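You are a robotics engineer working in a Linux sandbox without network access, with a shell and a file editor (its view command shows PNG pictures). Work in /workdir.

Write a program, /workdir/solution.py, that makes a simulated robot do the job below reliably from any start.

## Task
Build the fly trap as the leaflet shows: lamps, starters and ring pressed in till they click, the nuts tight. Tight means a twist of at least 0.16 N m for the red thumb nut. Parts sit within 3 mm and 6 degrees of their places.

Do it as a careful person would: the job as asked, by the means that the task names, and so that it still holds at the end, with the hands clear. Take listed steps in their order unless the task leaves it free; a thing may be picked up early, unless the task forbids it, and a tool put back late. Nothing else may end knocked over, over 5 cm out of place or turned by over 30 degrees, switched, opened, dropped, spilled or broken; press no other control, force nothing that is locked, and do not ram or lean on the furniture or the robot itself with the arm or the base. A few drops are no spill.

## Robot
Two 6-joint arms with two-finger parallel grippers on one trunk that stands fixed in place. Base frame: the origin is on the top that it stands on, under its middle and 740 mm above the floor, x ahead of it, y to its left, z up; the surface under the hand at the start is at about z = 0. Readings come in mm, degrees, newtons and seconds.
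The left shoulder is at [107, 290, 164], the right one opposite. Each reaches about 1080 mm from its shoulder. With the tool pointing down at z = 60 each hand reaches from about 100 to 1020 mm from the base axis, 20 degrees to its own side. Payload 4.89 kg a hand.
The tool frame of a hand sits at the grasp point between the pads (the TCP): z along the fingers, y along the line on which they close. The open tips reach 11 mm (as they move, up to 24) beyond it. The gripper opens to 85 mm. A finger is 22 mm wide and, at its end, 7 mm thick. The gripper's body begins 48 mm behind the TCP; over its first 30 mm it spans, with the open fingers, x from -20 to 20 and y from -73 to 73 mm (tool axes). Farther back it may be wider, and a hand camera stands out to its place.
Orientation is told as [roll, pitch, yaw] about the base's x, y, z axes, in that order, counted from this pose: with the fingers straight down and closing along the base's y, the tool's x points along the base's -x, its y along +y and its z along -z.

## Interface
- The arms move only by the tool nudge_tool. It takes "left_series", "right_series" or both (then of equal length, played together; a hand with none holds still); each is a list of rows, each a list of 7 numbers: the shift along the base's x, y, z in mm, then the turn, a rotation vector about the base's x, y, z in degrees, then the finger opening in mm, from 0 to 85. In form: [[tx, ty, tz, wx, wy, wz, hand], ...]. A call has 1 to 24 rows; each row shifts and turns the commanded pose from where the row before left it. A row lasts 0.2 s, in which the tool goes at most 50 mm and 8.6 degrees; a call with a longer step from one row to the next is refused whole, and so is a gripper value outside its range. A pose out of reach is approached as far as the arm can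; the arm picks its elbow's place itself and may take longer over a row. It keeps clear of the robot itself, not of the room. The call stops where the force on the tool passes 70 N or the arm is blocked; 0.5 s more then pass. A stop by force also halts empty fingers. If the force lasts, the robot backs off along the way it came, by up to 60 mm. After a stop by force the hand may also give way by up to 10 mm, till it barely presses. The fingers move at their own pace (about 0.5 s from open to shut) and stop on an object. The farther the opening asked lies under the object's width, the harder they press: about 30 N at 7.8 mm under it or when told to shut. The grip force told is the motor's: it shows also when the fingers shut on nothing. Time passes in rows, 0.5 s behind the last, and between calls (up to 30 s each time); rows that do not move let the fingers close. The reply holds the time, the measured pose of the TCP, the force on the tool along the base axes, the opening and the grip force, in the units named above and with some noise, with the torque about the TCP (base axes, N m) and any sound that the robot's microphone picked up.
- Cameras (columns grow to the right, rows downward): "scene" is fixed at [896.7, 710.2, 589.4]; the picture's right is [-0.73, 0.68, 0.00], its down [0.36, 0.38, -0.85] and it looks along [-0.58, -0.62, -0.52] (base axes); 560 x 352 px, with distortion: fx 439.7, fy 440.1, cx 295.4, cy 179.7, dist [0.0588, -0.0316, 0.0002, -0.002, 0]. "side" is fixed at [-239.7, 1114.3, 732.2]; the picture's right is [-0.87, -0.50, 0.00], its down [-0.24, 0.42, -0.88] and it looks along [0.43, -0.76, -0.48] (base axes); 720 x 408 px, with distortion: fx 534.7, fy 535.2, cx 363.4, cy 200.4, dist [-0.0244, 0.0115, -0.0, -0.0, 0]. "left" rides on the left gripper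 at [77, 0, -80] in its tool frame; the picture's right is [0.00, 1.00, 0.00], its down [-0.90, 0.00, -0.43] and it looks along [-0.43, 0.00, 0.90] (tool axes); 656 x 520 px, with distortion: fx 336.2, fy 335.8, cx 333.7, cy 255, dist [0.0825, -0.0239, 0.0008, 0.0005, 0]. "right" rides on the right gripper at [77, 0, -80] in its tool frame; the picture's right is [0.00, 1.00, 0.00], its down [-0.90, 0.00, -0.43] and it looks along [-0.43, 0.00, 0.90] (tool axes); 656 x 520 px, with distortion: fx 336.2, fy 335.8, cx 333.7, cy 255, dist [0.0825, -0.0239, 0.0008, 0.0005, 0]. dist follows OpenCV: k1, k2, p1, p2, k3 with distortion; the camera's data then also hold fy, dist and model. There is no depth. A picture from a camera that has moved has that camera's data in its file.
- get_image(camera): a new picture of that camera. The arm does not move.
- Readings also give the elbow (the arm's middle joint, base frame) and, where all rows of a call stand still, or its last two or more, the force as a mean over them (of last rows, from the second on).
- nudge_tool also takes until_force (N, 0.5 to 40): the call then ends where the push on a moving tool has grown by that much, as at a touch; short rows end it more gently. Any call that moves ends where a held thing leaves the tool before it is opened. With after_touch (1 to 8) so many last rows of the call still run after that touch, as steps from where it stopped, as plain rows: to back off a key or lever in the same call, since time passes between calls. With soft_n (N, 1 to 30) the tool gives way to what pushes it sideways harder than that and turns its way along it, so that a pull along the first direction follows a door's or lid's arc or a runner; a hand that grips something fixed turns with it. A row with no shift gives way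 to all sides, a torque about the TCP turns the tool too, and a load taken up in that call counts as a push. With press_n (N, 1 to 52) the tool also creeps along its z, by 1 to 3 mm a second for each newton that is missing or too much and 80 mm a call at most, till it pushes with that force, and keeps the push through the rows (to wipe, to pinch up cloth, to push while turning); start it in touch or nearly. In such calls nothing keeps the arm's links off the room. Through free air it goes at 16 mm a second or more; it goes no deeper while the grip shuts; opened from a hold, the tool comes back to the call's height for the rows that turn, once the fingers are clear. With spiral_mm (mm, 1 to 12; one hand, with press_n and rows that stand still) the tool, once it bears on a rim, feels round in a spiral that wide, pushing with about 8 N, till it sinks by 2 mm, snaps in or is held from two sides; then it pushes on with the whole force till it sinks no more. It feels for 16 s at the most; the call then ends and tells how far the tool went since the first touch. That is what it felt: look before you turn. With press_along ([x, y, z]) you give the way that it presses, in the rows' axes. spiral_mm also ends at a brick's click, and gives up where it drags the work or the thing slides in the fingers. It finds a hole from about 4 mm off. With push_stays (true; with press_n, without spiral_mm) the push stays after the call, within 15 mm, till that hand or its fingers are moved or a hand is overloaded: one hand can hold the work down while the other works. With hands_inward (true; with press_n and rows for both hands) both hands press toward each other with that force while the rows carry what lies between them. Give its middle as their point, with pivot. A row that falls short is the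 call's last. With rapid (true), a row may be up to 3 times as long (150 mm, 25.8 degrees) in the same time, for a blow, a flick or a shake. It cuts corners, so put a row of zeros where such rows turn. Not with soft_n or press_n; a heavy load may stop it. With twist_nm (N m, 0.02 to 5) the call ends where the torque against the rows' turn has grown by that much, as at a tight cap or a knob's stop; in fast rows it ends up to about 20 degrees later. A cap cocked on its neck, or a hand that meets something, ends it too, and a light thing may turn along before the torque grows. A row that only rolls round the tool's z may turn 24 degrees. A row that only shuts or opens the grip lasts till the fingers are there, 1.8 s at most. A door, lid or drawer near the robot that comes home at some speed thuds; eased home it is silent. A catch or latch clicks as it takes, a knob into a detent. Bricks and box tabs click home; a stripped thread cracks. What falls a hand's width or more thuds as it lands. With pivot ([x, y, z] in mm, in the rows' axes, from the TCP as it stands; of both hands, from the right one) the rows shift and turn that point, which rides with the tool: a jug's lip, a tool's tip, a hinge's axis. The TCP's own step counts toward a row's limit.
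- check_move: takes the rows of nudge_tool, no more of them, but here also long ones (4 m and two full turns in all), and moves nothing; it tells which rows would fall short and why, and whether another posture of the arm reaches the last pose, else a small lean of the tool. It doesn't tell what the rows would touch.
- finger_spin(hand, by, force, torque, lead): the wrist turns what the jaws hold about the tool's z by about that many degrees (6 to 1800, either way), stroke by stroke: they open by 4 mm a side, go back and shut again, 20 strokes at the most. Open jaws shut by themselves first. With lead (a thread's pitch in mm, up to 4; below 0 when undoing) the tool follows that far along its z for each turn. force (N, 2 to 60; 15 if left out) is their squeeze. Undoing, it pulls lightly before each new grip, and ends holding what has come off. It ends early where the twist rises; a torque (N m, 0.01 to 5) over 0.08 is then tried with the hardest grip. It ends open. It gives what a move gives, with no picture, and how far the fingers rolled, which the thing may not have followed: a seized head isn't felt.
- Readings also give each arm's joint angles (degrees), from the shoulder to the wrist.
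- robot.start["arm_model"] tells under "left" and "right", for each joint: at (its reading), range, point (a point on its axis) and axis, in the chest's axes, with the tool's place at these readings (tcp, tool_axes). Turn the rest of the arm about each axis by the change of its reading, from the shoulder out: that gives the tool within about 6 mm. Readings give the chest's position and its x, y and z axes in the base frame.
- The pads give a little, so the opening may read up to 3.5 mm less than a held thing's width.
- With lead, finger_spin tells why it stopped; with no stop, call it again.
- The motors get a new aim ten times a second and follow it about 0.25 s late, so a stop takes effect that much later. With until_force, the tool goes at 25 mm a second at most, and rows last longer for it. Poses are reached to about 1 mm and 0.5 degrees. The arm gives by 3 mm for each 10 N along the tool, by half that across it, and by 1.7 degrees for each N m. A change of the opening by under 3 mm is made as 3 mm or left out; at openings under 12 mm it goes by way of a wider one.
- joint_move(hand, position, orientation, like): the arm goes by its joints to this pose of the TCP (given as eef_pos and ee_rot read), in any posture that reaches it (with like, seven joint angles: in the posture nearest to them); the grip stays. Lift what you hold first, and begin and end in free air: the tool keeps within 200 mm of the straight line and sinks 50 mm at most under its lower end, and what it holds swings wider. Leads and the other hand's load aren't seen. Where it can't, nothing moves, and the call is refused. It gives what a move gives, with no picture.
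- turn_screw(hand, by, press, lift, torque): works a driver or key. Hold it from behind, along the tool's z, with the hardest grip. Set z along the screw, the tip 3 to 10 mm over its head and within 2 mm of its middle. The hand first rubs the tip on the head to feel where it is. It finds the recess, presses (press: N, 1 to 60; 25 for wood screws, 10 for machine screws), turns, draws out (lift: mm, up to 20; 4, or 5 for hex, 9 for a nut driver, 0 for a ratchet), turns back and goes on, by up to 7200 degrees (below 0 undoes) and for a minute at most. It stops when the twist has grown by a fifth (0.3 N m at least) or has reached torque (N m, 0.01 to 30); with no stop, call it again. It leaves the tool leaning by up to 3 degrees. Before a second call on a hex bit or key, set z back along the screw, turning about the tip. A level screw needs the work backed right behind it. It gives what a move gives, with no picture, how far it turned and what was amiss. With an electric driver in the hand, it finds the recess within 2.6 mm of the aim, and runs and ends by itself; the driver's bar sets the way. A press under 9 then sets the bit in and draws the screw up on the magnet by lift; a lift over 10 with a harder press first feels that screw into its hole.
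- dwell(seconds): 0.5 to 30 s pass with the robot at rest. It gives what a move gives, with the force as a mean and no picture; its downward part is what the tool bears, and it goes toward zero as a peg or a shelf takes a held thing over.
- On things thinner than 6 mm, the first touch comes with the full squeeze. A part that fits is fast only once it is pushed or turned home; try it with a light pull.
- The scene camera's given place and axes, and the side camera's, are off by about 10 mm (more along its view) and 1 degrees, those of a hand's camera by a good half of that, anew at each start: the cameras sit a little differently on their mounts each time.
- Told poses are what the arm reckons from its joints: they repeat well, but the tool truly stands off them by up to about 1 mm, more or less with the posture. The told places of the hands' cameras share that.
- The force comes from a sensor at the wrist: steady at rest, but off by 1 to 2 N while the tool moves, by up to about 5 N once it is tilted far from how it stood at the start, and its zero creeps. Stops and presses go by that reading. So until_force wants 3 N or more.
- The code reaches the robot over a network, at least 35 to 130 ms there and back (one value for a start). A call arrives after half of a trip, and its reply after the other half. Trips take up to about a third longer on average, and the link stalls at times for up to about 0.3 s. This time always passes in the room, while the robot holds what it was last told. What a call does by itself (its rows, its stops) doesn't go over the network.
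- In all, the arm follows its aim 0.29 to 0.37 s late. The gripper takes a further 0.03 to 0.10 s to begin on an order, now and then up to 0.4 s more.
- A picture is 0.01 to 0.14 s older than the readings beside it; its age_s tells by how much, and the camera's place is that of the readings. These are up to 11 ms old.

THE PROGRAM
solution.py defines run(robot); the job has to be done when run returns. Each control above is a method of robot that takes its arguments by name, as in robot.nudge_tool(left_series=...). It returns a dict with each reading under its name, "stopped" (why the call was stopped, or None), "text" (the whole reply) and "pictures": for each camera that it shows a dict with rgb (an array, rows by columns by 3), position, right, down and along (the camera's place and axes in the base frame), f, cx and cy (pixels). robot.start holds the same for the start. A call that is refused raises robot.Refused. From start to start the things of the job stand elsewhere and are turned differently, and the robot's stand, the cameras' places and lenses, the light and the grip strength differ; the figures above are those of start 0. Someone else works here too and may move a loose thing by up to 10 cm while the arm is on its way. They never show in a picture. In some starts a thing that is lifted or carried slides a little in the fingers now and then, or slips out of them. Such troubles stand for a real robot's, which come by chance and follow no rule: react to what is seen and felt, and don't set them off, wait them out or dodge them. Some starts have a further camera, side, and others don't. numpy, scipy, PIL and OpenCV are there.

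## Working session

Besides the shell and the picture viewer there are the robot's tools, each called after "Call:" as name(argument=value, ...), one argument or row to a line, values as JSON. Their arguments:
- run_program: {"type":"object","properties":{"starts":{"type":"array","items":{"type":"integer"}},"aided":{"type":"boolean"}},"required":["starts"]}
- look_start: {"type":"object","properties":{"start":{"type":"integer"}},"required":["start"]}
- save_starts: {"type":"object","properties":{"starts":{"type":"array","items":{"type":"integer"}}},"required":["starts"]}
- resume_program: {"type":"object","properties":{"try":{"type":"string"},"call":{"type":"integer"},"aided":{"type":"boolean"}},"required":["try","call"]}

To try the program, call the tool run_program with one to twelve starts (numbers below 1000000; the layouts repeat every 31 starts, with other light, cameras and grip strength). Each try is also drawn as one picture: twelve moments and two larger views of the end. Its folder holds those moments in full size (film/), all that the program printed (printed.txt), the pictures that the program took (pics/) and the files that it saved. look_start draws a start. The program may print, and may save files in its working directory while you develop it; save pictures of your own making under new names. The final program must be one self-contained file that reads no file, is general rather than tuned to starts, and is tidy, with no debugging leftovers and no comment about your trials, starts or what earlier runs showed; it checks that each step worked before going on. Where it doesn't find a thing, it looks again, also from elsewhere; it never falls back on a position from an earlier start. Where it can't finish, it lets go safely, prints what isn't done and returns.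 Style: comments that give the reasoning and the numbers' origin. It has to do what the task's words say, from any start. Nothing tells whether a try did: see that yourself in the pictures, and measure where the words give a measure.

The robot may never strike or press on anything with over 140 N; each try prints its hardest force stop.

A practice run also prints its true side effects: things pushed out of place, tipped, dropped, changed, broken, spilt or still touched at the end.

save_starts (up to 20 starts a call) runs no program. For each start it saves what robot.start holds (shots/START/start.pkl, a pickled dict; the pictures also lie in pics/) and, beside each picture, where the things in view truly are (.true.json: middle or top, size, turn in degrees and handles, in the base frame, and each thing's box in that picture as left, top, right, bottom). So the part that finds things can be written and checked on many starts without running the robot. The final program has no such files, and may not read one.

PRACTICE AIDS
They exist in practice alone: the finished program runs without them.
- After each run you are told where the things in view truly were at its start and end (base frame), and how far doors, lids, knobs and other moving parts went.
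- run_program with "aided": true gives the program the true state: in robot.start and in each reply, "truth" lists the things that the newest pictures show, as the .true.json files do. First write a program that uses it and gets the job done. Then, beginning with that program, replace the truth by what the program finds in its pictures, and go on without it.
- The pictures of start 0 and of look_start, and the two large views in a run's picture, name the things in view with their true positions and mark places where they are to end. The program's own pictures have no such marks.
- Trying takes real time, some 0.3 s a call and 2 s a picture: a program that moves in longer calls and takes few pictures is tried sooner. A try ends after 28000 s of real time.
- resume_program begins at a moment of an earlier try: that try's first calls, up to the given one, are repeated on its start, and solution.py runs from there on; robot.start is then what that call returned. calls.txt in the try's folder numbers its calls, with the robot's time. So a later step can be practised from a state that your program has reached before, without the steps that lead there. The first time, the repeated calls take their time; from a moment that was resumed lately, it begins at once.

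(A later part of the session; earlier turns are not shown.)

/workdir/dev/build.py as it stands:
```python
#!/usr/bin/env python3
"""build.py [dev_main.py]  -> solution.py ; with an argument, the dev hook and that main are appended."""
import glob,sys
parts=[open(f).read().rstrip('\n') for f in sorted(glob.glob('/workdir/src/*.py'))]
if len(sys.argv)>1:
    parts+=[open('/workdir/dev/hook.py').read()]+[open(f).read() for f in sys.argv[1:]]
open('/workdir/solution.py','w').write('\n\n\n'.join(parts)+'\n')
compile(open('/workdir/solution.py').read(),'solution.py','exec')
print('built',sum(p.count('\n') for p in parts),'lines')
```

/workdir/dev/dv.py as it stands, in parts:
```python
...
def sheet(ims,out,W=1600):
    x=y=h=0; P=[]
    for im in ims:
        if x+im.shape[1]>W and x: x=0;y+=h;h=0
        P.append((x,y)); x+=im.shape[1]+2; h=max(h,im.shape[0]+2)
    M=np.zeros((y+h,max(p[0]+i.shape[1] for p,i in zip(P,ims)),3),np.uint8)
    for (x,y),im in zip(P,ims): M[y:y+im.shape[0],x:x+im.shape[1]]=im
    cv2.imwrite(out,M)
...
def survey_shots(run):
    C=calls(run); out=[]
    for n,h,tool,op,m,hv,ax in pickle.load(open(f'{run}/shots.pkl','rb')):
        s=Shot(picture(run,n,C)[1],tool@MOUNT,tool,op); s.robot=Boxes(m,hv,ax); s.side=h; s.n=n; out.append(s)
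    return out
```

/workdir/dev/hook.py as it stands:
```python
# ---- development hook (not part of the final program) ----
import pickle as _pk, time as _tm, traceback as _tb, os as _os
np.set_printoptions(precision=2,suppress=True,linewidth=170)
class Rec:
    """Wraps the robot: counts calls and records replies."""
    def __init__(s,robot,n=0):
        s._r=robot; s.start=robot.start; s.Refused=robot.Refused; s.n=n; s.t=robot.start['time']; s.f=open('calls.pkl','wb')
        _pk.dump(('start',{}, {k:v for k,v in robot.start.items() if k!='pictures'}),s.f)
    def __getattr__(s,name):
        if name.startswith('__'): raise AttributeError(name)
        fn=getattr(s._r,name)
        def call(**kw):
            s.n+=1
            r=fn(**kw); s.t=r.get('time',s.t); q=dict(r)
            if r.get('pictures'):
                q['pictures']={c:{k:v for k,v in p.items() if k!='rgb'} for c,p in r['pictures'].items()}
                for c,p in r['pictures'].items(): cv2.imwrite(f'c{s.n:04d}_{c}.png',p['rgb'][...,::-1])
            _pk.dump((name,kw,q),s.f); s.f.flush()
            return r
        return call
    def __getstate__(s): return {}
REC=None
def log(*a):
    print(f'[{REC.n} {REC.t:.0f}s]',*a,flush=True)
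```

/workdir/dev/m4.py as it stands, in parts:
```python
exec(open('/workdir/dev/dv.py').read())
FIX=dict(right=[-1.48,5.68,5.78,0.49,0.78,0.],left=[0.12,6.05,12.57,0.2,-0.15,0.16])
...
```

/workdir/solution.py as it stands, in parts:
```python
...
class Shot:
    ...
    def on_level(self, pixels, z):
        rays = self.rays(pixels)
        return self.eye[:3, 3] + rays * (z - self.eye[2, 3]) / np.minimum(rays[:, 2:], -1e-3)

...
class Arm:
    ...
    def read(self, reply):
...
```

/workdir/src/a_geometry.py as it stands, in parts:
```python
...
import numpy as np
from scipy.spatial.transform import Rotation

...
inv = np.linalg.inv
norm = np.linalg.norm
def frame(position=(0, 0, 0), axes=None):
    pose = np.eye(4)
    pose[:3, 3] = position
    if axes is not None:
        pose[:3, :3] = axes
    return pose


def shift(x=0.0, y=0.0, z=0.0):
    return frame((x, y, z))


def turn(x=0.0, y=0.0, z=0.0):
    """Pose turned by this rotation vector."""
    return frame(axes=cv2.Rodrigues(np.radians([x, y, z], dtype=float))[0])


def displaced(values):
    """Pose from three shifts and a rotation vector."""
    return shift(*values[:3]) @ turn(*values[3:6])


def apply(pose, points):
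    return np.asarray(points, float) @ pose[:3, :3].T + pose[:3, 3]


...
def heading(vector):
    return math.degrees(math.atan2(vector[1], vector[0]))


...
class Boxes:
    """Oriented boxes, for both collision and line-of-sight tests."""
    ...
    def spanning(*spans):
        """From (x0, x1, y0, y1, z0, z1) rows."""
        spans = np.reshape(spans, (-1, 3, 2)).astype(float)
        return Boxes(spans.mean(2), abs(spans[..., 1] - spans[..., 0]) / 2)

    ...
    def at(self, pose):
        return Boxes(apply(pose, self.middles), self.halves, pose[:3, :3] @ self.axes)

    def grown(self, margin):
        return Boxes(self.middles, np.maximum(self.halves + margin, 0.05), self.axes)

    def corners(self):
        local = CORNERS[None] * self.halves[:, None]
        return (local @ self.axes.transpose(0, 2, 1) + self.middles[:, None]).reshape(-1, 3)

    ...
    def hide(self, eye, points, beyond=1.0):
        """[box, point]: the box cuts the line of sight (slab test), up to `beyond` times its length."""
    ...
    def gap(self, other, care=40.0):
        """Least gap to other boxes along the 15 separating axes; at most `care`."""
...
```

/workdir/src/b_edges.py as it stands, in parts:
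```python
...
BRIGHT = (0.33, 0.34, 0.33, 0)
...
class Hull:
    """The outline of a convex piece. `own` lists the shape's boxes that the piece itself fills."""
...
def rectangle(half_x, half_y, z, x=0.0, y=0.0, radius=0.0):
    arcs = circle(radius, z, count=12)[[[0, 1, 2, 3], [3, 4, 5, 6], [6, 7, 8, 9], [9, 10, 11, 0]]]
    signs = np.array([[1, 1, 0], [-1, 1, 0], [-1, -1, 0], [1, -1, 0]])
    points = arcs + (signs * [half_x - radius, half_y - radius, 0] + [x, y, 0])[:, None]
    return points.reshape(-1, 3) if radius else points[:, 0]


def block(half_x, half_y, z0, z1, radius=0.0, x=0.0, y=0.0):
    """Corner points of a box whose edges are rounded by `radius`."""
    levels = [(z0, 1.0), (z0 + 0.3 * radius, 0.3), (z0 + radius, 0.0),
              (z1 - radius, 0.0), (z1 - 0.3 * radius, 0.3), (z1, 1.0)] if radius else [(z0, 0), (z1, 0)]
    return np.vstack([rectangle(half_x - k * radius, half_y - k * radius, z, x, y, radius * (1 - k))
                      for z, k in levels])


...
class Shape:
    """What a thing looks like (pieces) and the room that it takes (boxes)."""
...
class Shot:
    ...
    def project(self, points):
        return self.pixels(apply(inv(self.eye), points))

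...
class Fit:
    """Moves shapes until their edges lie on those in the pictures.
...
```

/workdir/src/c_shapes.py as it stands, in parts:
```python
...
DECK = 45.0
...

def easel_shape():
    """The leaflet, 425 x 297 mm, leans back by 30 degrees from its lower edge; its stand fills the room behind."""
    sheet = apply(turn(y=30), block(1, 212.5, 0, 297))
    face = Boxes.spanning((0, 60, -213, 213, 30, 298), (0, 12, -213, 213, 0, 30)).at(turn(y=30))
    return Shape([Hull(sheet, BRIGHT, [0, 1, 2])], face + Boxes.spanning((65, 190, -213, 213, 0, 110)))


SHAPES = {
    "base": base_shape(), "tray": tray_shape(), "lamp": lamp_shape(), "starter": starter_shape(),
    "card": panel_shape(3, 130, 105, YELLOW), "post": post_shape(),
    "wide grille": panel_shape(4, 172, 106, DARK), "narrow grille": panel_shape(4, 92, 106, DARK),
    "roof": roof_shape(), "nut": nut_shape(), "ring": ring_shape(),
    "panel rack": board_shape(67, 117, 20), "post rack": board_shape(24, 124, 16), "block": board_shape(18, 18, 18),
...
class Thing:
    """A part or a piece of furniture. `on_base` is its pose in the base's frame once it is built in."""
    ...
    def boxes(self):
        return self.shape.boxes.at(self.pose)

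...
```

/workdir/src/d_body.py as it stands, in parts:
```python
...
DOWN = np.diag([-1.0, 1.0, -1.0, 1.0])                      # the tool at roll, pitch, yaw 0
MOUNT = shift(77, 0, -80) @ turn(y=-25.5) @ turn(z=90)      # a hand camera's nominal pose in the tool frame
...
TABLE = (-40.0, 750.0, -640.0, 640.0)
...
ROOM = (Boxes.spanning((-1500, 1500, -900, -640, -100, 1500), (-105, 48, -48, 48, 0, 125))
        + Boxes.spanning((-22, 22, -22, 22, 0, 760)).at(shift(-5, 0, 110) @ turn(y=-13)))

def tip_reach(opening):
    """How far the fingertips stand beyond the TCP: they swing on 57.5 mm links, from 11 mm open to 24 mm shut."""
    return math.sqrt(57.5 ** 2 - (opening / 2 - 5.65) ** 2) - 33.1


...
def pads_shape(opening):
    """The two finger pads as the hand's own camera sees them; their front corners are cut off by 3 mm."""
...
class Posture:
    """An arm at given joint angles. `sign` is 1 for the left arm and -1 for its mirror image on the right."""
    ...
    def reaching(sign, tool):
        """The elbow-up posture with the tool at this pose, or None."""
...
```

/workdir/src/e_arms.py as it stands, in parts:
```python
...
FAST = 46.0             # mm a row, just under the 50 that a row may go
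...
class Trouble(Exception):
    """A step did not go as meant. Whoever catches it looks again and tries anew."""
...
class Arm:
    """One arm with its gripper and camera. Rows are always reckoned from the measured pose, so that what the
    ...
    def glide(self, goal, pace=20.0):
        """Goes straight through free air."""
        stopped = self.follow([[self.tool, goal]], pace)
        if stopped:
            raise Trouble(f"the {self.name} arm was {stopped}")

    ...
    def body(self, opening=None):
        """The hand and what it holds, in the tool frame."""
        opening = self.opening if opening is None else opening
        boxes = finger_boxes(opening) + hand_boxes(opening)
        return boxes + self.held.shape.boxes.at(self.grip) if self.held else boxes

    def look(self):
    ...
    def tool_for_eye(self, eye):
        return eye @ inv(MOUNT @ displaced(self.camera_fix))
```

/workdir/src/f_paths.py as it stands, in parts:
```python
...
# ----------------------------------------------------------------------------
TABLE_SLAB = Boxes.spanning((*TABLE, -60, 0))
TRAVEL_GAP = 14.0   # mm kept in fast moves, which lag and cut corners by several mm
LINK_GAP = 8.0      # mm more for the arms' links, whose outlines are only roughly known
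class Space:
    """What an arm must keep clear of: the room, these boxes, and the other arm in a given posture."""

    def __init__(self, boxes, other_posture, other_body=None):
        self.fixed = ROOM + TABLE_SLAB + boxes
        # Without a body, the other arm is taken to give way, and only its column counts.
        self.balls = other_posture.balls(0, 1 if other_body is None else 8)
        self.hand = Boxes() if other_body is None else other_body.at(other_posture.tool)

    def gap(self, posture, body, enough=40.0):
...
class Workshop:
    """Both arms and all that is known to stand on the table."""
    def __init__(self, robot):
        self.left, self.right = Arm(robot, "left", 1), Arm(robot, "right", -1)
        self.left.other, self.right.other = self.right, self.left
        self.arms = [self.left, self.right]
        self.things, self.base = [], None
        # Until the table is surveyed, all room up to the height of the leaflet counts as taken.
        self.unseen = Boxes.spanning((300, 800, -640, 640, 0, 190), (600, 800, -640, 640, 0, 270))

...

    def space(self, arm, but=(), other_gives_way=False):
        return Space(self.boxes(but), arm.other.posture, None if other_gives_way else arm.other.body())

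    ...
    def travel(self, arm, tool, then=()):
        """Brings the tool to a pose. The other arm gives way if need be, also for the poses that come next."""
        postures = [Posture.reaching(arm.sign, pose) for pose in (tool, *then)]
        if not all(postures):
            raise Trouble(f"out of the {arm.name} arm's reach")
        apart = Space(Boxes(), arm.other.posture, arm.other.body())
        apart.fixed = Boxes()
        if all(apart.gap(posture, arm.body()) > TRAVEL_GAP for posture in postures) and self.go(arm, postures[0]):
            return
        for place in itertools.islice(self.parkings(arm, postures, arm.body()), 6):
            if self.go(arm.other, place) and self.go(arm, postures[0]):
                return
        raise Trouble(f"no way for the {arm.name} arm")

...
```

View /workdir/tmp/a.png

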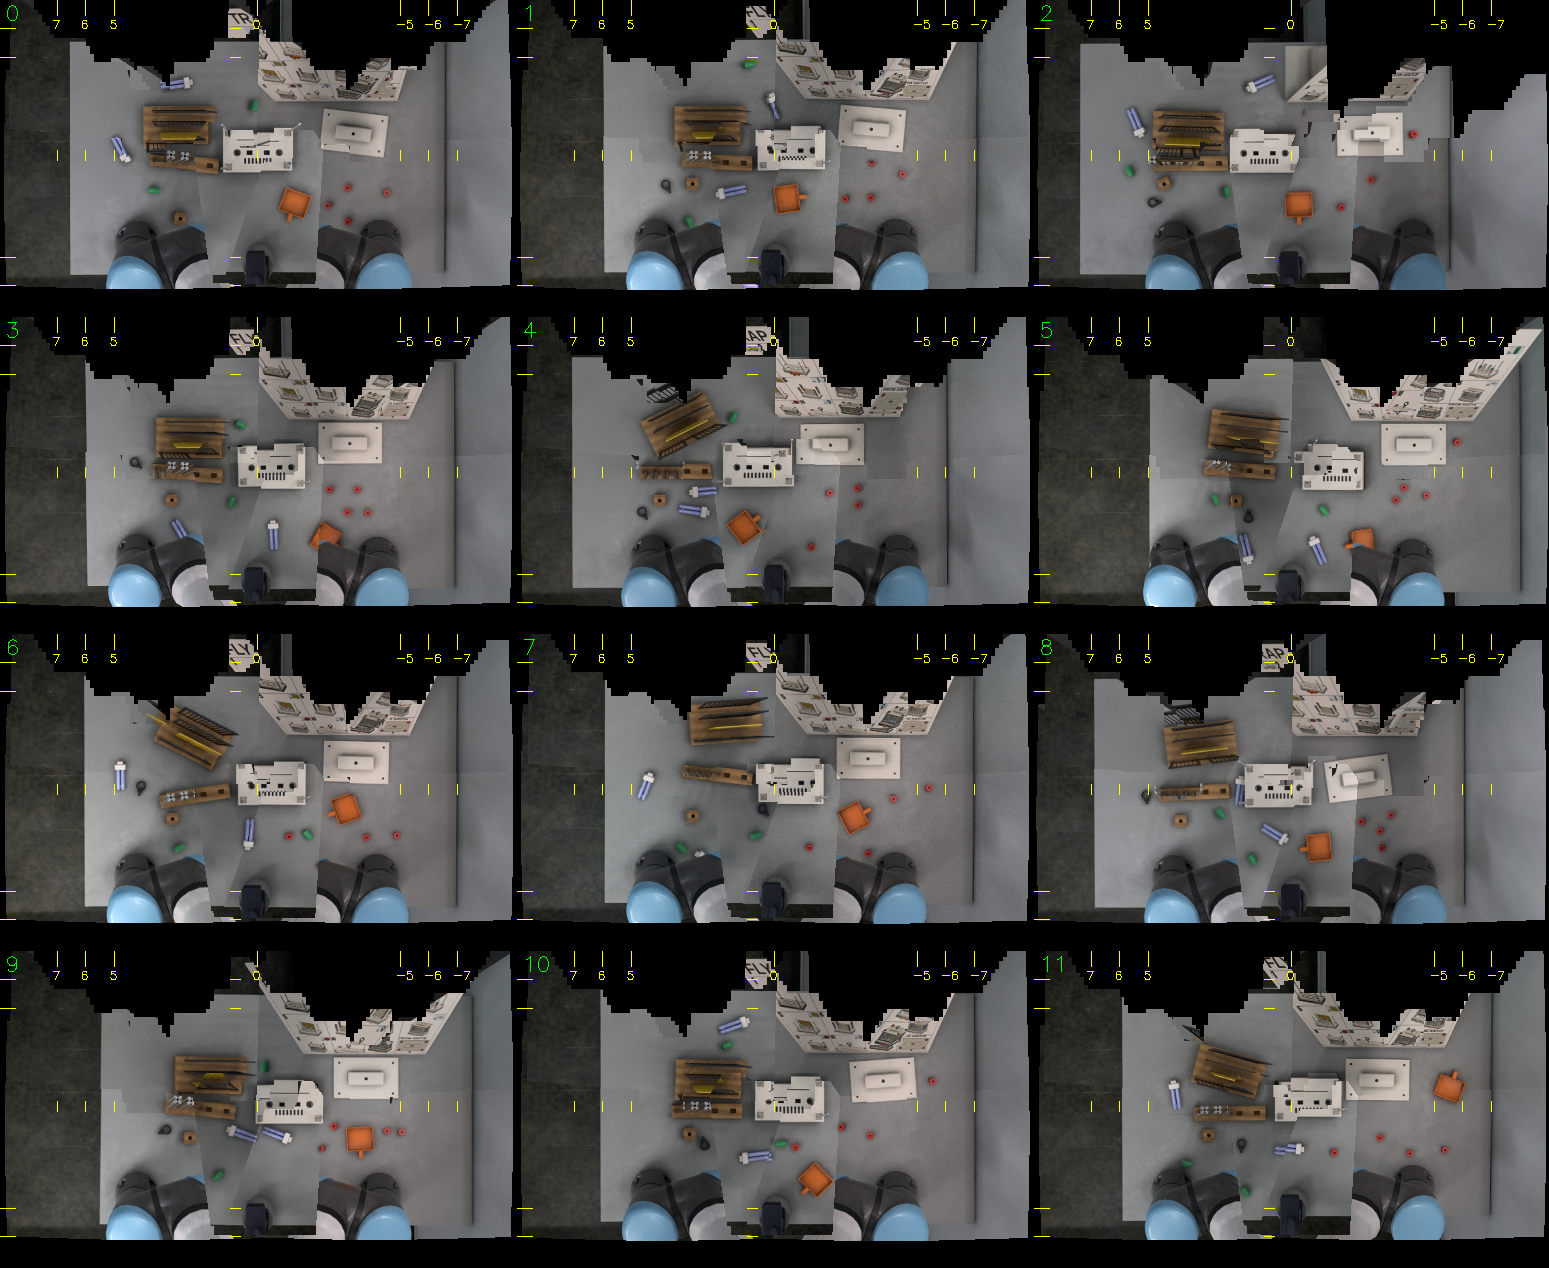

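```bash
cd /workdir
python - <<'E'
exec(open('/workdir/dev/dv.py').read())
H=np.zeros((360,100)); H2=np.zeros((360,100))
for k in range(12):
    for s in survey_shots(f'runs/007_start{k}'):
        hsv=cv2.cvtColor(s.rgb,cv2.COLOR_RGB2HSV)
        u,v=np.meshgrid(np.arange(s.width),np.arange(s.height)); P=s.on_level(np.c_[u.ravel(),v.ravel()],0).reshape(s.height,s.width,3)
        ok=(P[...,0]>60)&(P[...,0]<520)&(abs(P[...,1])<500)&(hsv[...,2]>0.3)
        H+=np.histogram2d((hsv[...,0][ok]+30)%360,hsv[...,1][ok],bins=[360,100],range=[[0,360],[0,1]])[0]
im=(np.log1p(H)/np.log1p(3000)*255).clip(0,255).astype(np.uint8).T
im=cv2.applyColorMap(cv2.resize(im,None,fx=4,fy=4,interpolation=0),cv2.COLORMAP_INFERNO)
for h in range(-20,330,10):
    cv2.line(im,((h+30)*4,380),((h+30)*4,400),(255,255,255)); cv2.putText(im,str(h),((h+30)*4-10,375),0,0.35,(255,255,255))
for s in range(10,100,10): cv2.putText(im,str(s),(0,s*4),0,0.35,(255,255,255))
S=survey_shots('runs/007_start8')
sheet([im]+[np.clip(s.rgb*110,0,255).astype(np.uint8)[...,::-1] for s in (S[0],S[4])],'tmp/a.png',1450)
E
```

```text
(no output)
```

View /workdir/tmp/a.png

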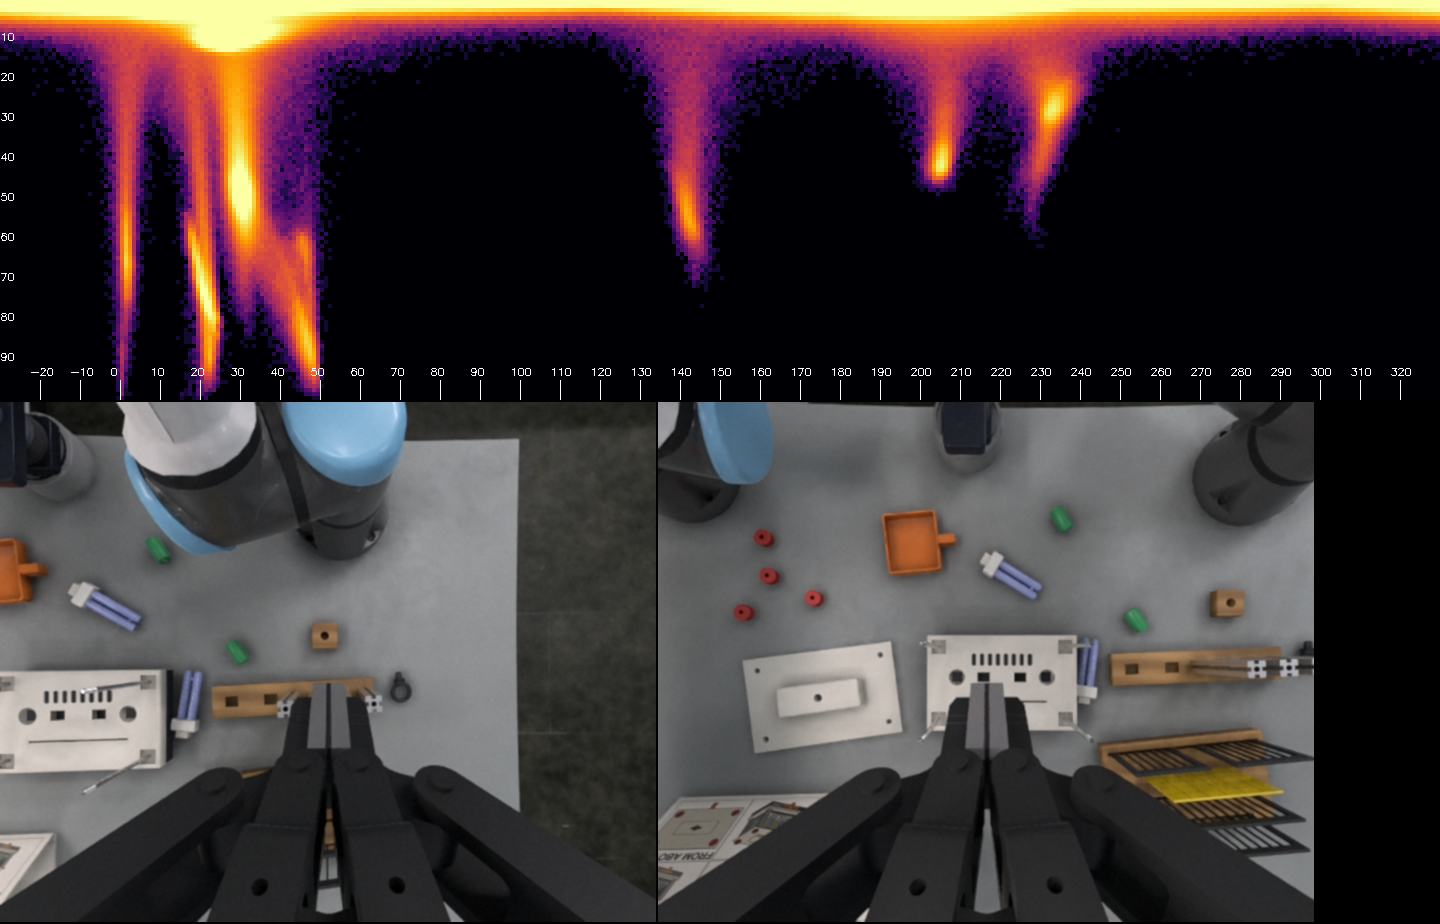

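```bash
cd /workdir; cat > src/g_finding.py <<'E'
# ----------------------------------------------------------------------------
# Finding things: colour on a map of the table gives a guess, the edges give the pose
# ----------------------------------------------------------------------------
# Hue range (degrees) and saturation range of each material, once the table has been balanced to grey.
COLOURS = {"red": (-12, 10, 0.35, 1), "orange": (13, 26, 0.55, 1), "wood": (26, 38, 0.3, 0.8),
           "green": (120, 165, 0.25, 1), "blue": (218, 250, 0.14, 1), "cream": (5, 55, 0.06, 0.2)}
STANDING = np.eye(4)


def lying(tilt, at, height):
    """A part on its side, tipped by `tilt`, with the point `at` mm up its axis this high over the origin."""
    return shift(z=height) @ turn(y=tilt) @ shift(z=-at)


# Colour, the pieces of the shape that have it, and the ways in which the thing rests on the table.
LOOKS = {
    "base": ("cream", [17], [STANDING]), "roof": ("cream", [0], [STANDING]), "easel": ("cream", [0], [STANDING]),
    "panel rack": ("wood", [0], [STANDING]), "post rack": ("wood", [0], [STANDING]), "block": ("wood", [0], [STANDING]),
    "tray": ("orange", [0, 1], [STANDING]), "nut": ("red", [0], [STANDING, lying(90, 7.5, 11.6)]),
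    "lamp": ("blue", [2, 3], [lying(93, 64, 7.6)]), "starter": ("green", [0], [lying(90, 18, 10.5), STANDING]),
    "ring": ("dark", [0, 1, 2], [lying(101.5, 33, 5.8)]),
}


def covered(shot, boxes):
    """Mask of the picture's pixels that these boxes cover."""
    mask = np.zeros((shot.height, shot.width), np.uint8)
    lattice = np.array(list(itertools.product(np.linspace(-1, 1, 4), repeat=3)))
    seen = boxes.at(inv(shot.eye))
    for middle, half, axes in zip(seen.middles, seen.halves, seen.axes):
        points = (lattice * half) @ axes.T + middle
        points = points[points[:, 2] > 8]
        if len(points) > 2:
            cv2.fillConvexPoly(mask, cv2.convexHull(np.rint(shot.pixels(points)).astype(np.int32)), 1)
    return mask > 0


def colour_votes(shot, colour):
    """For each pixel: 1 where it has this colour, -1 on the bare table, 0 on anything else."""
    hue, saturation, value = cv2.split(cv2.cvtColor(cv2.GaussianBlur(shot.rgb, (0, 0), 0.7), cv2.COLOR_RGB2HSV))
    if colour == "dark":
        has = (value < 0.55) & (saturation < 0.3)
    else:
        first, last, least, most = COLOURS[colour]
        has = ((hue - first) % 360 < last - first) & (saturation > least) & (saturation <= most)
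        has &= value > (0.85 if colour == "cream" else 0.2)
    return np.where(has, 1, np.where((saturation < 0.1) & (value > 0.6), -1, 0)).astype(np.float32)


def vote_map(shots, colour, blinds, xs, ys, level):
    """The shots' votes on a grid at this height. Steep views weigh most, as tall things smear in flat ones."""
    grid = np.stack([*np.meshgrid(xs, ys, indexing="ij"), np.full((len(xs), len(ys)), level)], -1)
    votes, weights = np.zeros((2, len(xs), len(ys)), np.float32)
    for shot in shots:
        seen = apply(inv(shot.eye), grid)
        pixels = shot.pixels(seen).astype(np.float32)
        free = (~covered(shot, shot.robot + blinds)).astype(np.float32)
        layers = cv2.remap(np.dstack([colour_votes(shot, colour) * free, free]), pixels, None, cv2.INTER_LINEAR)
        weight = (seen[..., 2] > 20) * ((shot.eye[2, 3] - level) / norm(seen, axis=-1)) ** 6
        votes += layers[..., 0] * weight
        weights += layers[..., 1] * weight
    return votes / np.maximum(weights, 1e-4)


def stencil(pieces, pose, cell, radius):
    """The pieces seen from above: their inside sums to 1, and a rim around them to -0.5."""
    size = math.ceil(radius / cell) + 4
    inside = np.zeros((2 * size + 1, 2 * size + 1), np.uint8)
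    for piece in pieces:
        points = piece.line if isinstance(piece, Tube) else piece.points
        spots = np.rint((apply(pose, points)[:, 1::-1] / cell + size) * 16).astype(np.int32)
        if isinstance(piece, Tube):
            cv2.polylines(inside, [spots], True, 1, max(1, round(1.6 * piece.radius / cell)), shift=4)
        else:
            cv2.fillConvexPoly(inside, cv2.convexHull(spots), 1, shift=4)
    rim = cv2.dilate(inside, np.ones((7, 7), np.uint8)) - inside
    return (inside / inside.sum() - 0.5 * rim / rim.sum()).astype(np.float32)


def guesses(kind, shots, blinds, area):
    """Poses at which the colour's outline fits the kind, best first, with the grid's cell and angle step."""
    colour, which, rests = LOOKS[kind]
    pieces = [SHAPES[kind].pieces[k] for k in which]
    found = []
    for rest in rests:
        points = apply(rest, np.vstack([p.line if isinstance(p, Tube) else p.points for p in pieces]))
        radius = norm(points[:, :2], axis=1).max() + 4
        cell = float(np.clip(radius / 24, 1.5, 5))
        step = 360 / (4 * math.ceil(min(radius / cell, 30) / 2.5))
        xs, ys = np.arange(area[0], area[1], cell), np.arange(area[2], area[3], cell)
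        votes = vote_map(shots, colour, blinds, xs, ys, 0.25 * points[:, 2].min() + 0.75 * points[:, 2].max())
        angles = np.arange(0, 360, step)
        stencils = [stencil(pieces, turn(z=angle) @ rest, cell, radius) for angle in angles]
        size = len(stencils[0]) // 2
        # Only the patches that have some of the colour are worth matching.
        patches = cv2.dilate((cv2.blur(np.maximum(votes, 0), (4, 4)) > 0.4).astype(np.uint8), np.ones((size, size)))
        padded = np.pad(votes, size)
        for j0, i0, wide, high, _ in cv2.connectedComponentsWithStats(patches)[2][1:]:
            patch = padded[i0:i0 + high + 2 * size, j0:j0 + wide + 2 * size]
            scores = np.array([cv2.matchTemplate(patch, s, cv2.TM_CCORR) for s in stencils])
            peaks = scores == maximum_filter(scores, (int(70 / step) | 1, size | 1, size | 1), mode="wrap")
            found += [(scores[k, i, j], shift(xs[i0 + i], ys[j0 + j]) @ turn(z=angles[k]) @ rest, cell, step)
                      for k, i, j in np.argwhere(peaks & (scores > 0.55))]
    return sorted(found, key=lambda guess: -guess[0])


def moved_about(pivot, values):
    return frame(pivot) @ displaced(values) @ frame(-pivot)


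def fit_resting(thing, shots, blinds, reach=0.0, angle=0.0, sigma=None):
    """Fits a thing that lies or stands where it is thought to, within `reach` mm and `angle` degrees.
    It moves the thing there and returns the fit."""
    pose, middle = thing.pose, thing.middle()
    jobs = [(shot, thing.shape, lambda v, seen=inv(shot.eye): seen @ moved_about(middle, v) @ pose,
             (shot.robot + blinds).at(inv(shot.eye))) for shot in shots]
    sweep = {k: (span, span / steps) for k, span, steps in ((0, reach, 8), (1, reach, 8), (5, angle, 5)) if span}
    fit = Fit(jobs, sigma or (10 + reach, 10 + reach, 0.4, 0.15, 0.15, 10 + angle), sweep)
    thing.pose = moved_about(middle, fit.values) @ pose
    return fit


def best_views(thing, shots, blinds, count):
    """The shots that show most of the thing, and largest."""
    def worth(shot):
        points = thing.boxes().grown(-2).corners()
        points = points[points[:, 2] >= np.median(points[:, 2])]
        free = shot.inside(shot.project(points), 3) & ~(shot.robot + blinds).hide(shot.eye[:3, 3], points).any(0)
        return free.mean() ** 2 / norm(shot.eye[:3, 3] - thing.middle())

    worths = [worth(shot) for shot in shots]
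    return [shots[k] for k in np.argsort(worths)[::-1][:count] if worths[k] > 0.3 * max(worths)]


def find(kind, count, shots, known, area):
    """Up to `count` things of this kind in the area that aren't among the known ones."""
    blinds = sum((thing.boxes() for thing in known), Boxes())
    tried = []
    for score, pose, cell, step in guesses(kind, shots, blinds, area)[:6 + 8 * count]:
        thing = Thing(kind, pose)
        views = best_views(thing, shots, blinds, 2)
        if views:
            fit = fit_resting(thing, views, blinds, 3 * cell, step)
            if fit.count >= 15 and fit.share > 0.55:
                tried.append((fit.share + 0.3 * score, thing))
    found = []
    for _, thing in sorted(tried, key=lambda entry: -entry[0]):
        if len(found) < count and thing.boxes().gap(sum((other.boxes() for other in found), blinds)) > -4:
            found.append(thing)
    return found
E
python - <<'E'
s=open('src/a_geometry.py').read()
s=s.replace("from scipy.spatial.transform import Rotation","from scipy.ndimage import maximum_filter\nfrom scipy.optimize import least_squares\nfrom scipy.spatial.transform import Rotation")
open('src/a_geometry.py','w').write(s)
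s=open('src/c_shapes.py').read()
a=s.index('def easel_shape'); b=s.index('SHAPES = {')
s=s[:a]+'''def easel_shape():
    """The leaflet, 425 x 297 mm, leans back by 30 degrees; its stand fills the room behind.
    Only its lowest 40 mm are looked for, since the rest smears on a map of the table."""
    lean = shift(-10) @ turn(y=30)
    face = Boxes.spanning((-1, 8, -213, 213, 0, 40), (-1, 60, -213, 213, 40, 298)).at(lean)
    return Shape([Hull(apply(lean, block(0.5, 212.5, 0, 40)), BRIGHT, [0, 2])],
                 face + Boxes.spanning((55, 190, -213, 213, 0, 110)))


'''+s[b:]
open('src/c_shapes.py','w').write(s)
E
cat > dev/t_find.py <<'E'
exec(open('/workdir/dev/dv.py').read())
import time
ims=[]
for k in map(int,sys.argv[1:]):
    S=survey_shots(f'runs/007_start{k}'); known=[]; line=[]
    for kind,n in (('base',1),('roof',1),('easel',1),('panel rack',1),('post rack',1),('block',1),('tray',1),('lamp',2),('starter',2),('nut',4),('ring',1)):
        t=time.process_time(); F=find(kind,n,S,known,(-60,760,-800,800)); known+=F
        line.append(f"{kind}{'!!' if len(F)<n else ''}({time.process_time()-t:.1f}s) "+' '.join('%d,%d,%d'%(*f.middle()[:2],heading(f.pose[:3,1])-90) for f in F))
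    print(k,' | '.join(line))
E
python dev/t_find.py 0 1 2
```

```text
0 base!!(1.4s)  | roof(1.1s) 435,-337,-186 | easel(0.3s) 646,-275,0 | panel rack!!(0.6s)  | post rack!!(0.7s)  | block!!(1.1s)  | tray!!(0.5s)  | lamp!!(0.5s) 604,283,-261 | starter(1.1s) 532,18,-191 229,363,87 | nut!!(1.6s) 226,-450,-1 243,-316,-2 183,-253,-123 | ring!!(1.1s) 
1 base(2.1s) 377,-54,0 | roof(0.9s) 625,-238,0 | easel!!(0.2s)  | panel rack!!(0.6s)  | post rack(0.6s) 505,226,0 | block!!(1.1s)  | tray(0.6s) 208,-58,-262 | lamp!!(0.6s)  | starter(1.0s) 671,95,-261 123,303,-155 | nut!!(1.7s) 331,-341,-232 290,-446,-92 | ring(1.2s) 247,377,29
2 base!!(1.1s)  | roof!!(0.6s)  | easel(0.3s) 643,-176,0 | panel rack!!(0.6s)  | post rack!!(1.0s)  | block!!(1.0s)  | tray!!(0.5s)  | lamp(0.4s) 471,541,24 608,110,-65 | starter(1.1s) 300,564,26 230,230,11 | nut!!(1.5s)  | ring(1.2s) 192,478,-265
```

```bash
cd /workdir; cat > dev/t_find0.py <<'E'
exec(open('/workdir/dev/dv.py').read())
import time
ims=[]
for k in range(12):
    S=survey_shots(f'runs/007_start{k}'); line=[]
    for s in S[-2:]:
        G=guesses('base',[s],Boxes(),(100,700,-400,400))
        for score,pose,cell,step in G[:4]:
            t=Thing('base',pose); f=fit_resting(t,[s],Boxes(),3*cell,step,(20,20,15,1.5,1.5,15))
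            line.append('%.2f>%.2f(%d) %d,%d,%d,%d'%(score,f.share,f.count,*t.pose[:3,3],heading(t.pose[:3,0])))
        line.append('|')
    print(k,*line)
E
python dev/t_find0.py
```

```text
0 1.01>0.98(399) 370,1,11,0 1.01>0.65(379) 371,1,12,-179 0.84>0.26(352) 431,-320,0,173 0.84>0.28(355) 425,-320,1,-6 | 0.92>0.28(355) 435,-319,0,173 0.92>0.25(363) 435,-319,-1,-6 0.76>0.96(329) 373,-5,5,0 0.76>0.66(309) 373,-5,5,-179 |
1 0.89>0.26(335) 450,-329,-4,-3 0.89>0.28(341) 450,-330,-5,176 0.66>0.12(336) 489,-322,-2,81 0.66>0.10(327) 495,-316,0,-106 | 0.87>0.28(346) 447,-327,-4,175 0.87>0.29(351) 447,-327,-4,-5 0.80>0.98(298) 378,-55,10,0 0.80>0.72(278) 378,-55,10,179 |
2 1.07>0.98(391) 369,89,5,0 1.07>0.61(382) 369,89,5,-179 0.94>0.24(401) 409,-266,7,0 0.94>0.21(399) 417,-268,2,-179 | 1.13>0.97(413) 374,99,12,0 1.13>0.55(414) 374,98,14,-179 1.07>0.22(367) 423,-262,2,0 1.07>0.26(352) 424,-254,-2,-179 |
3 0.94>0.28(363) 459,-284,-12,0 0.94>0.31(363) 465,-267,8,-179 0.83>0.99(384) 379,-43,-13,0 0.83>0.64(372) 379,-43,-13,-179 | 0.86>0.97(341) 370,-49,-7,0 0.86>0.77(296) 369,-49,-6,-179 0.86>0.18(360) 439,-313,5,-1 0.86>0.26(324) 449,-309,12,179 |
4 1.01>0.96(382) 379,57,4,0 1.01>0.67(349) 378,56,4,-179 0.88>0.22(367) 453,-180,-5,0 0.88>0.27(366) 453,-180,-5,-179 | 0.93>0.99(353) 377,42,-6,0 0.93>0.61(360) 377,42,-5,-179 0.67>0.34(296) 417,81,-2,90 0.67>0.32(297) 417,79,1,-89 |
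5 1.24>0.98(443) 378,-150,-11,0 1.24>0.63(441) 378,-149,-11,179 0.78>0.25(334) 503,-362,0,90 0.78>0.22(336) 503,-363,-1,-89 | 0.95>0.97(393) 365,-150,0,0 0.95>0.62(380) 365,-150,0,179 0.70>0.29(305) 405,-191,-1,89 0.70>0.30(308) 405,-193,-5,-90 |
6 1.04>0.32(327) 438,-324,3,-1 1.04>0.26(334) 449,-323,6,179 0.97>0.98(403) 374,-44,-1,0 0.97>0.63(392) 374,-44,-1,-179 | 0.90>0.24(347) 446,-328,-6,-1 0.90>0.22(342) 445,-338,0,178 0.88>0.98(317) 373,-47,8,0 0.88>0.76(285) 373,-47,8,179 |
7 0.93>0.27(356) 460,-318,0,0 0.93>0.28(357) 469,-321,-6,179 0.82>0.99(408) 383,-55,2,0 0.82>0.61(392) 383,-55,3,179 | 0.82>0.29(329) 458,-306,-8,0 0.82>0.22(322) 458,-321,-8,179 0.78>0.98(305) 375,-53,-5,0 0.78>0.75(285) 375,-53,-5,179 |
8 0.92>0.96(387) 367,43,0,0 0.92>0.67(365) 366,43,0,-179 0.70>0.18(445) 381,-148,-3,7 0.70>0.16(438) 381,-144,-1,-172 | 1.03>0.23(377) 390,-215,-2,7 1.03>0.27(380) 390,-214,-2,-172 0.93>0.97(396) 371,41,-2,0 0.93>0.61(396) 371,41,-2,179 |
9 1.06>0.99(435) 367,-101,6,0 1.06>0.59(436) 367,-101,7,179 0.89>0.26(329) 491,-326,0,89 0.89>0.24(336) 491,-325,3,-90 | 0.82>0.91(355) 367,-105,0,0 0.82>0.67(321) 366,-105,0,179 0.71>0.22(359) 445,-373,-8,0 0.71>0.28(355) 452,-373,-9,179 |
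10 0.91>0.31(288) 442,-353,7,3 0.91>0.30(300) 452,-357,-2,-176 0.80>0.98(400) 379,-44,4,0 0.80>0.64(383) 379,-44,4,179 | 0.88>0.98(319) 372,-53,3,0 0.88>0.75(287) 371,-53,3,-179 0.81>0.26(363) 437,-370,-1,4 0.81>0.24(363) 444,-369,0,-175 |
11 1.01>0.24(384) 424,-265,-7,0 1.01>0.22(399) 422,-259,0,179 0.91>0.98(399) 376,-53,-9,0 0.91>0.60(395) 376,-53,-9,-179 | 0.90>0.24(368) 435,-276,0,-1 0.90>0.25(344) 444,-276,0,178 0.72>0.97(243) 390,-55,-1,0 0.72>0.80(201) 390,-55,-1,179 |
```

```bash
cd /workdir; python - <<'E'
s=open('src/d_body.py').read()
a=s.index('TABLE = '); b=s.index('\n\ndef tip_reach')
s=s[:a]+'''# The camera mast between the arms leans back by 13 degrees, and may bear a head.
MAST = (Boxes.spanning((-105, 48, -48, 48, 0, 125), (-200, -40, -70, 70, 760, 900))
        + Boxes.spanning((-22, 22, -22, 22, 0, 760)).at(shift(-5, 0, 110) @ turn(y=-13)))
TABLE_NEAR, TABLE_FAR, TABLE_WIDTH = -50.0, 750.0, 1300.0
'''+s[b:]
open('src/d_body.py','w').write(s)
s=open('src/f_paths.py').read()
s=s.replace("TABLE_SLAB = Boxes.spanning((*TABLE, -60, 0))\n","")
s=s.replace("self.fixed = ROOM + TABLE_SLAB + boxes","self.fixed = boxes")
s=s.replace("the room, these boxes, and the other","these boxes, and the other")
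s=s.replace("        apart.fixed = Boxes()\n","")
a=s.index("        # Until the table is surveyed"); b=s.index("    def space(")
s=s[:a]+'''        # Until they are seen, the wall is taken to be as near as the right arm's foot allows,
        # and all room up to the height of the trap and of the leaflet counts as taken.
        self.wall = -505.0
        self.unseen = Boxes.spanning((300, 800, -800, 800, 0, 180), (600, 800, -800, 800, 0, 270))

    def table(self):
        return TABLE_NEAR, TABLE_FAR, self.wall, self.wall + TABLE_WIDTH

    def standing(self, but=()):
        return [thing for thing in self.things if thing not in (self.left.held, self.right.held, *but)]

    def boxes(self, but=()):
        room = Boxes.spanning((-900, 1200, -900, 900, -60, 0), (-900, 1500, -1200, self.wall, 0, 1500))
        return sum((thing.boxes() for thing in self.standing(but)), room + MAST + self.unseen)

'''+s[b:]
open('src/f_paths.py','w').write(s)
s=open('src/g_finding.py').read()
s=s.replace("def find(kind, count, shots, known, area):","def find(kind, count, shots, known, area, sigma=None):")
s=s.replace("fit_resting(thing, views, blinds, 3 * cell, step)","fit_resting(thing, views, blinds, 3 * cell, step, sigma)")
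open('src/g_finding.py','w').write(s)
E
cat > src/h_survey.py <<'E'
# ----------------------------------------------------------------------------
# The survey of the table, and the cameras' calibration on the base
# ----------------------------------------------------------------------------
# Large things come first: once they are known, they can't be mistaken for the small ones.
KIT = {"roof": 1, "easel": 1, "panel rack": 1, "post rack": 1, "tray": 1, "lamp": 2, "starter": 2, "nut": 4,
       "block": 1, "ring": 1}
# Where the panels and posts stand in their racks.
RACKED = {
    "panel rack": [("narrow grille", shift(-54, 61, 6)), ("narrow grille", shift(-54, -61, 6)),
                   ("card", shift(-18, 0, 6)), ("wide grille", shift(18, 0, 6)), ("wide grille", shift(54, 0, 6))],
    "post rack": [("post", shift(0, y, 16)) for y in (4, 40, 76, 112)],
}
UNCALIBRATED = (20, 20, 15, 1.5, 1.5, 15)    # a mount is off by up to 15 mm and 1 degree


def eye_on(target, azimuth, tilt, distance):
    """A camera pose that looks at the target, toward this heading and `tilt` degrees off straight down."""
    return frame(target) @ turn(z=azimuth) @ turn(y=-tilt) @ DOWN @ turn(z=90) @ shift(z=-distance)


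def view(shop, arm, eye):
    """A shot from this camera pose, or None where the arm can't get there."""
    tool = arm.tool_for_eye(eye)
    if shop.space(arm, other_gives_way=True).gap(Posture.reaching(arm.sign, tool), arm.body(85)) < TRAVEL_GAP:
        return None
    if not arm.held:
        arm.asked = 85.0    # open fingers leave the middle of the picture free
    shop.travel(arm, tool)
    return arm.look()


def measure_table(shop, shot):
    """The table's left edge stands out against the dark floor; the wall runs along its right edge."""
    ys = np.arange(380, 950, 2.0)
    floor = vote_map([shot], "dark", Boxes(), np.arange(60, 460, 8.0), ys, 0).mean(0)
    edge = np.cumsum(floor).argmin()
    if floor[edge:edge + 30].mean() > 0.3:
        shop.wall = min(shop.wall, ys[edge] - TABLE_WIDTH + 12)
        return True
    return False


def calibrate(shop, arm):
    """Finds how the camera sits on its mount. Seen from all round, the base's many edges only stay in one place
    if the mount is right; the hand's own finger pads tie the camera to the tool."""
    base, deck = shop.base, apply(shop.base.pose, (0, 0, DECK))
    shots, sightings = [], []
    for aside, azimuth, tilt, distance in (((0, 0), 0, 0, 290), ((40, 0), 0, 38, 290), ((0, 0), -75, 20, 290),
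                                           ((0, 90), -20, 10, 330), ((0, -90), 20, 20, 330), ((0, 0), 90, 22, 290)):
        target = deck + [aside[0], arm.sign * aside[1], 0]
        shot = view(shop, arm, eye_on(target, arm.sign * azimuth, tilt, distance))
        if shot is None:
            continue
        seen = inv(shot.eye) @ base.pose
        pivot = apply(seen, (0, 0, DECK))
        fit = Fit([(shot, base.shape, lambda v: moved_about(pivot, v) @ seen, shot.robot.at(inv(shot.eye)))],
                  (20, 20, 20, 2, 2, 2), {0: (24, 1.2), 1: (24, 1.2), 2: (20, 4)})
        if fit.share > 0.75:
            shots.append(shot)
            sightings.append(moved_about(pivot, fit.values) @ seen)
    if len(shots) < 4:
        raise Trouble(f"the {arm.name} camera did not see the base often enough to be calibrated")

    def placed(values):
        return moved_about(deck, (*values[6:9], 0, 0, values[9])) @ level

    def seen_in(shot):
        return lambda values: inv(shot.tool @ MOUNT @ displaced(values[:6])) @ placed(values)

    def misfit(values):
        corners = rectangle(60, 100, DECK)
        return np.ravel([apply(seen_in(s)(values), corners) - apply(seen, corners) for s, seen in zip(shots, sightings)])

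    level = shift(*base.pose[:2, 3]) @ turn(z=heading(base.pose[:3, 0]))
    jobs = [(shot, base.shape, seen_in(shot), shot.robot.at(inv(shot.eye))) for shot in shots]
    jobs += [(shot, pads_shape(shot.opening), lambda v: inv(MOUNT @ displaced(v[:6])), Boxes()) for shot in shots[:2]]
    fit = Fit(jobs, (15, 15, 15, 2, 2, 2, 30, 30, 1.0, 5), start=least_squares(misfit, np.zeros(10)).x)
    if min(fit.shares[:len(shots)]) < 0.7:
        raise Trouble(f"the {arm.name} camera's views of the base disagree")
    arm.camera_fix, base.pose = fit.values[:6], placed(fit.values)
    return shots


def fill_rack(rack, shots, known):
    """The parts in a rack. The rack looks the same turned half round, but its load doesn't."""
    blinds = sum((thing.boxes() for thing in known), Boxes())
    views = best_views(rack, shots, blinds, 3)
    loads = [Shape.joined([(SHAPES[kind], pose) for kind, pose in RACKED[rack.kind]] + [(rack.shape, STANDING)])] * 2
    return loads


def lookouts(shop):
    """Camera poses that between them show the whole table, the most telling first.
    The later ones peer in between the arms' feet, and behind the racks and the base."""
    middle = shop.wall + TABLE_WIDTH / 2
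    for arm, x, y, azimuth, tilt in (
            (shop.left, 480, middle + 290, 0, 0), (shop.right, 330, middle - 300, 0, 0),
            (shop.left, 200, 250, -60, 0), (shop.right, 200, -250, 60, 0), (shop.left, 620, middle + 100, 0, 20),
            (shop.right, 130, 250, 90, 25), (shop.left, 130, -250, -90, 25), (shop.left, 480, middle + 500, 0, 0),
            (shop.left, 380, middle - 450, -70, 25), (shop.right, 420, middle - 420, -30, 15),
            (shop.left, 330, middle + 200, -90, 0), (shop.right, 330, middle, 90, 0)):
        yield arm, eye_on((x, y, 0), azimuth, tilt, 500)


def first_look(shop):
    """Measures the table, finds the base and calibrates both cameras; returns all the shots taken."""
    for arm in shop.arms:
        arm.glide(shift(z=max(5.0, 380 - arm.tool[2, 3])) @ arm.tool, FAST)
    shots = []
    for y in (420, 560, 300):
        shots.append(view(shop, shop.left, eye_on((300, y, 0), 0, 0, 540)))
        if shots[-1] and measure_table(shop, shots[-1]):
            break
    middle = shop.wall + TABLE_WIDTH / 2
    for x, y in ((340, 40), (340, 220), (480, 40), (340, -150)):
        shots.append(view(shop, shop.left, eye_on((x, middle + y, 0), 0, 0, 520)))
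        found = shots[-1] and find("base", 1, shots[-1:], [], shop.table(), UNCALIBRATED)
        if found:
            shop.base = found[0]
            break
    else:
        raise Trouble("the base is nowhere to be seen")
    shop.things.append(shop.base)
    shots = [shot for shot in shots if shot] + calibrate(shop, shop.left) + calibrate(shop, shop.right)
    for shot in shots:
        shot.eye = shot.tool @ MOUNT @ displaced(shot.arm.camera_fix)
    return shots
E
cat >> dev/hook.py <<'E'
_LOG=None
def log(*a):
    global _LOG
    _LOG=_LOG or open('log.txt','w')
    print(f'[{REC.n} {REC.t:.0f}s c{_tm.process_time():.0f}]',*a,file=_LOG,flush=True)
_look=Arm.look
SHOTS=[]
def _look2(self):
    s=_look(self); s.n=REC.n
    SHOTS.append((REC.n,self.name,s.tool,s.opening,s.robot.middles,s.robot.halves,s.robot.axes))
    _pk.dump(SHOTS,open('shots.pkl','wb')); return s
Arm.look=_look2
_fit=Fit.__init__
def _fit2(self,jobs,sigma,sweep=None,start=None):
    _fit(self,jobs,sigma,sweep,start)
    if VERBOSE: log('   fit',[getattr(j[0],'n',None) for j in jobs],np.array(self.shares),self.count,self.values)
VERBOSE=True
Fit.__init__=_fit2
E
cat > dev/x_survey.py <<'E'
def run(robot):
    global REC
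    REC=Rec(robot); w=Workshop(REC)
    first_look(w)
    log('wall',w.wall,'base',w.base.pose[:3,3],w.left.camera_fix,w.right.camera_fix)
    _pk.dump({a.name:a.camera_fix for a in w.arms}|{'wall':w.wall,'base':w.base.pose},open('fix.pkl','wb'))
    for a,e in lookouts(w):
        try: log(a.name,e[:3,3],view(w,a,e) is not None)
        except Trouble as e: log('trouble',e); print(e)
E
python dev/build.py dev/x_survey.py
```

```text
built 1279 lines
```

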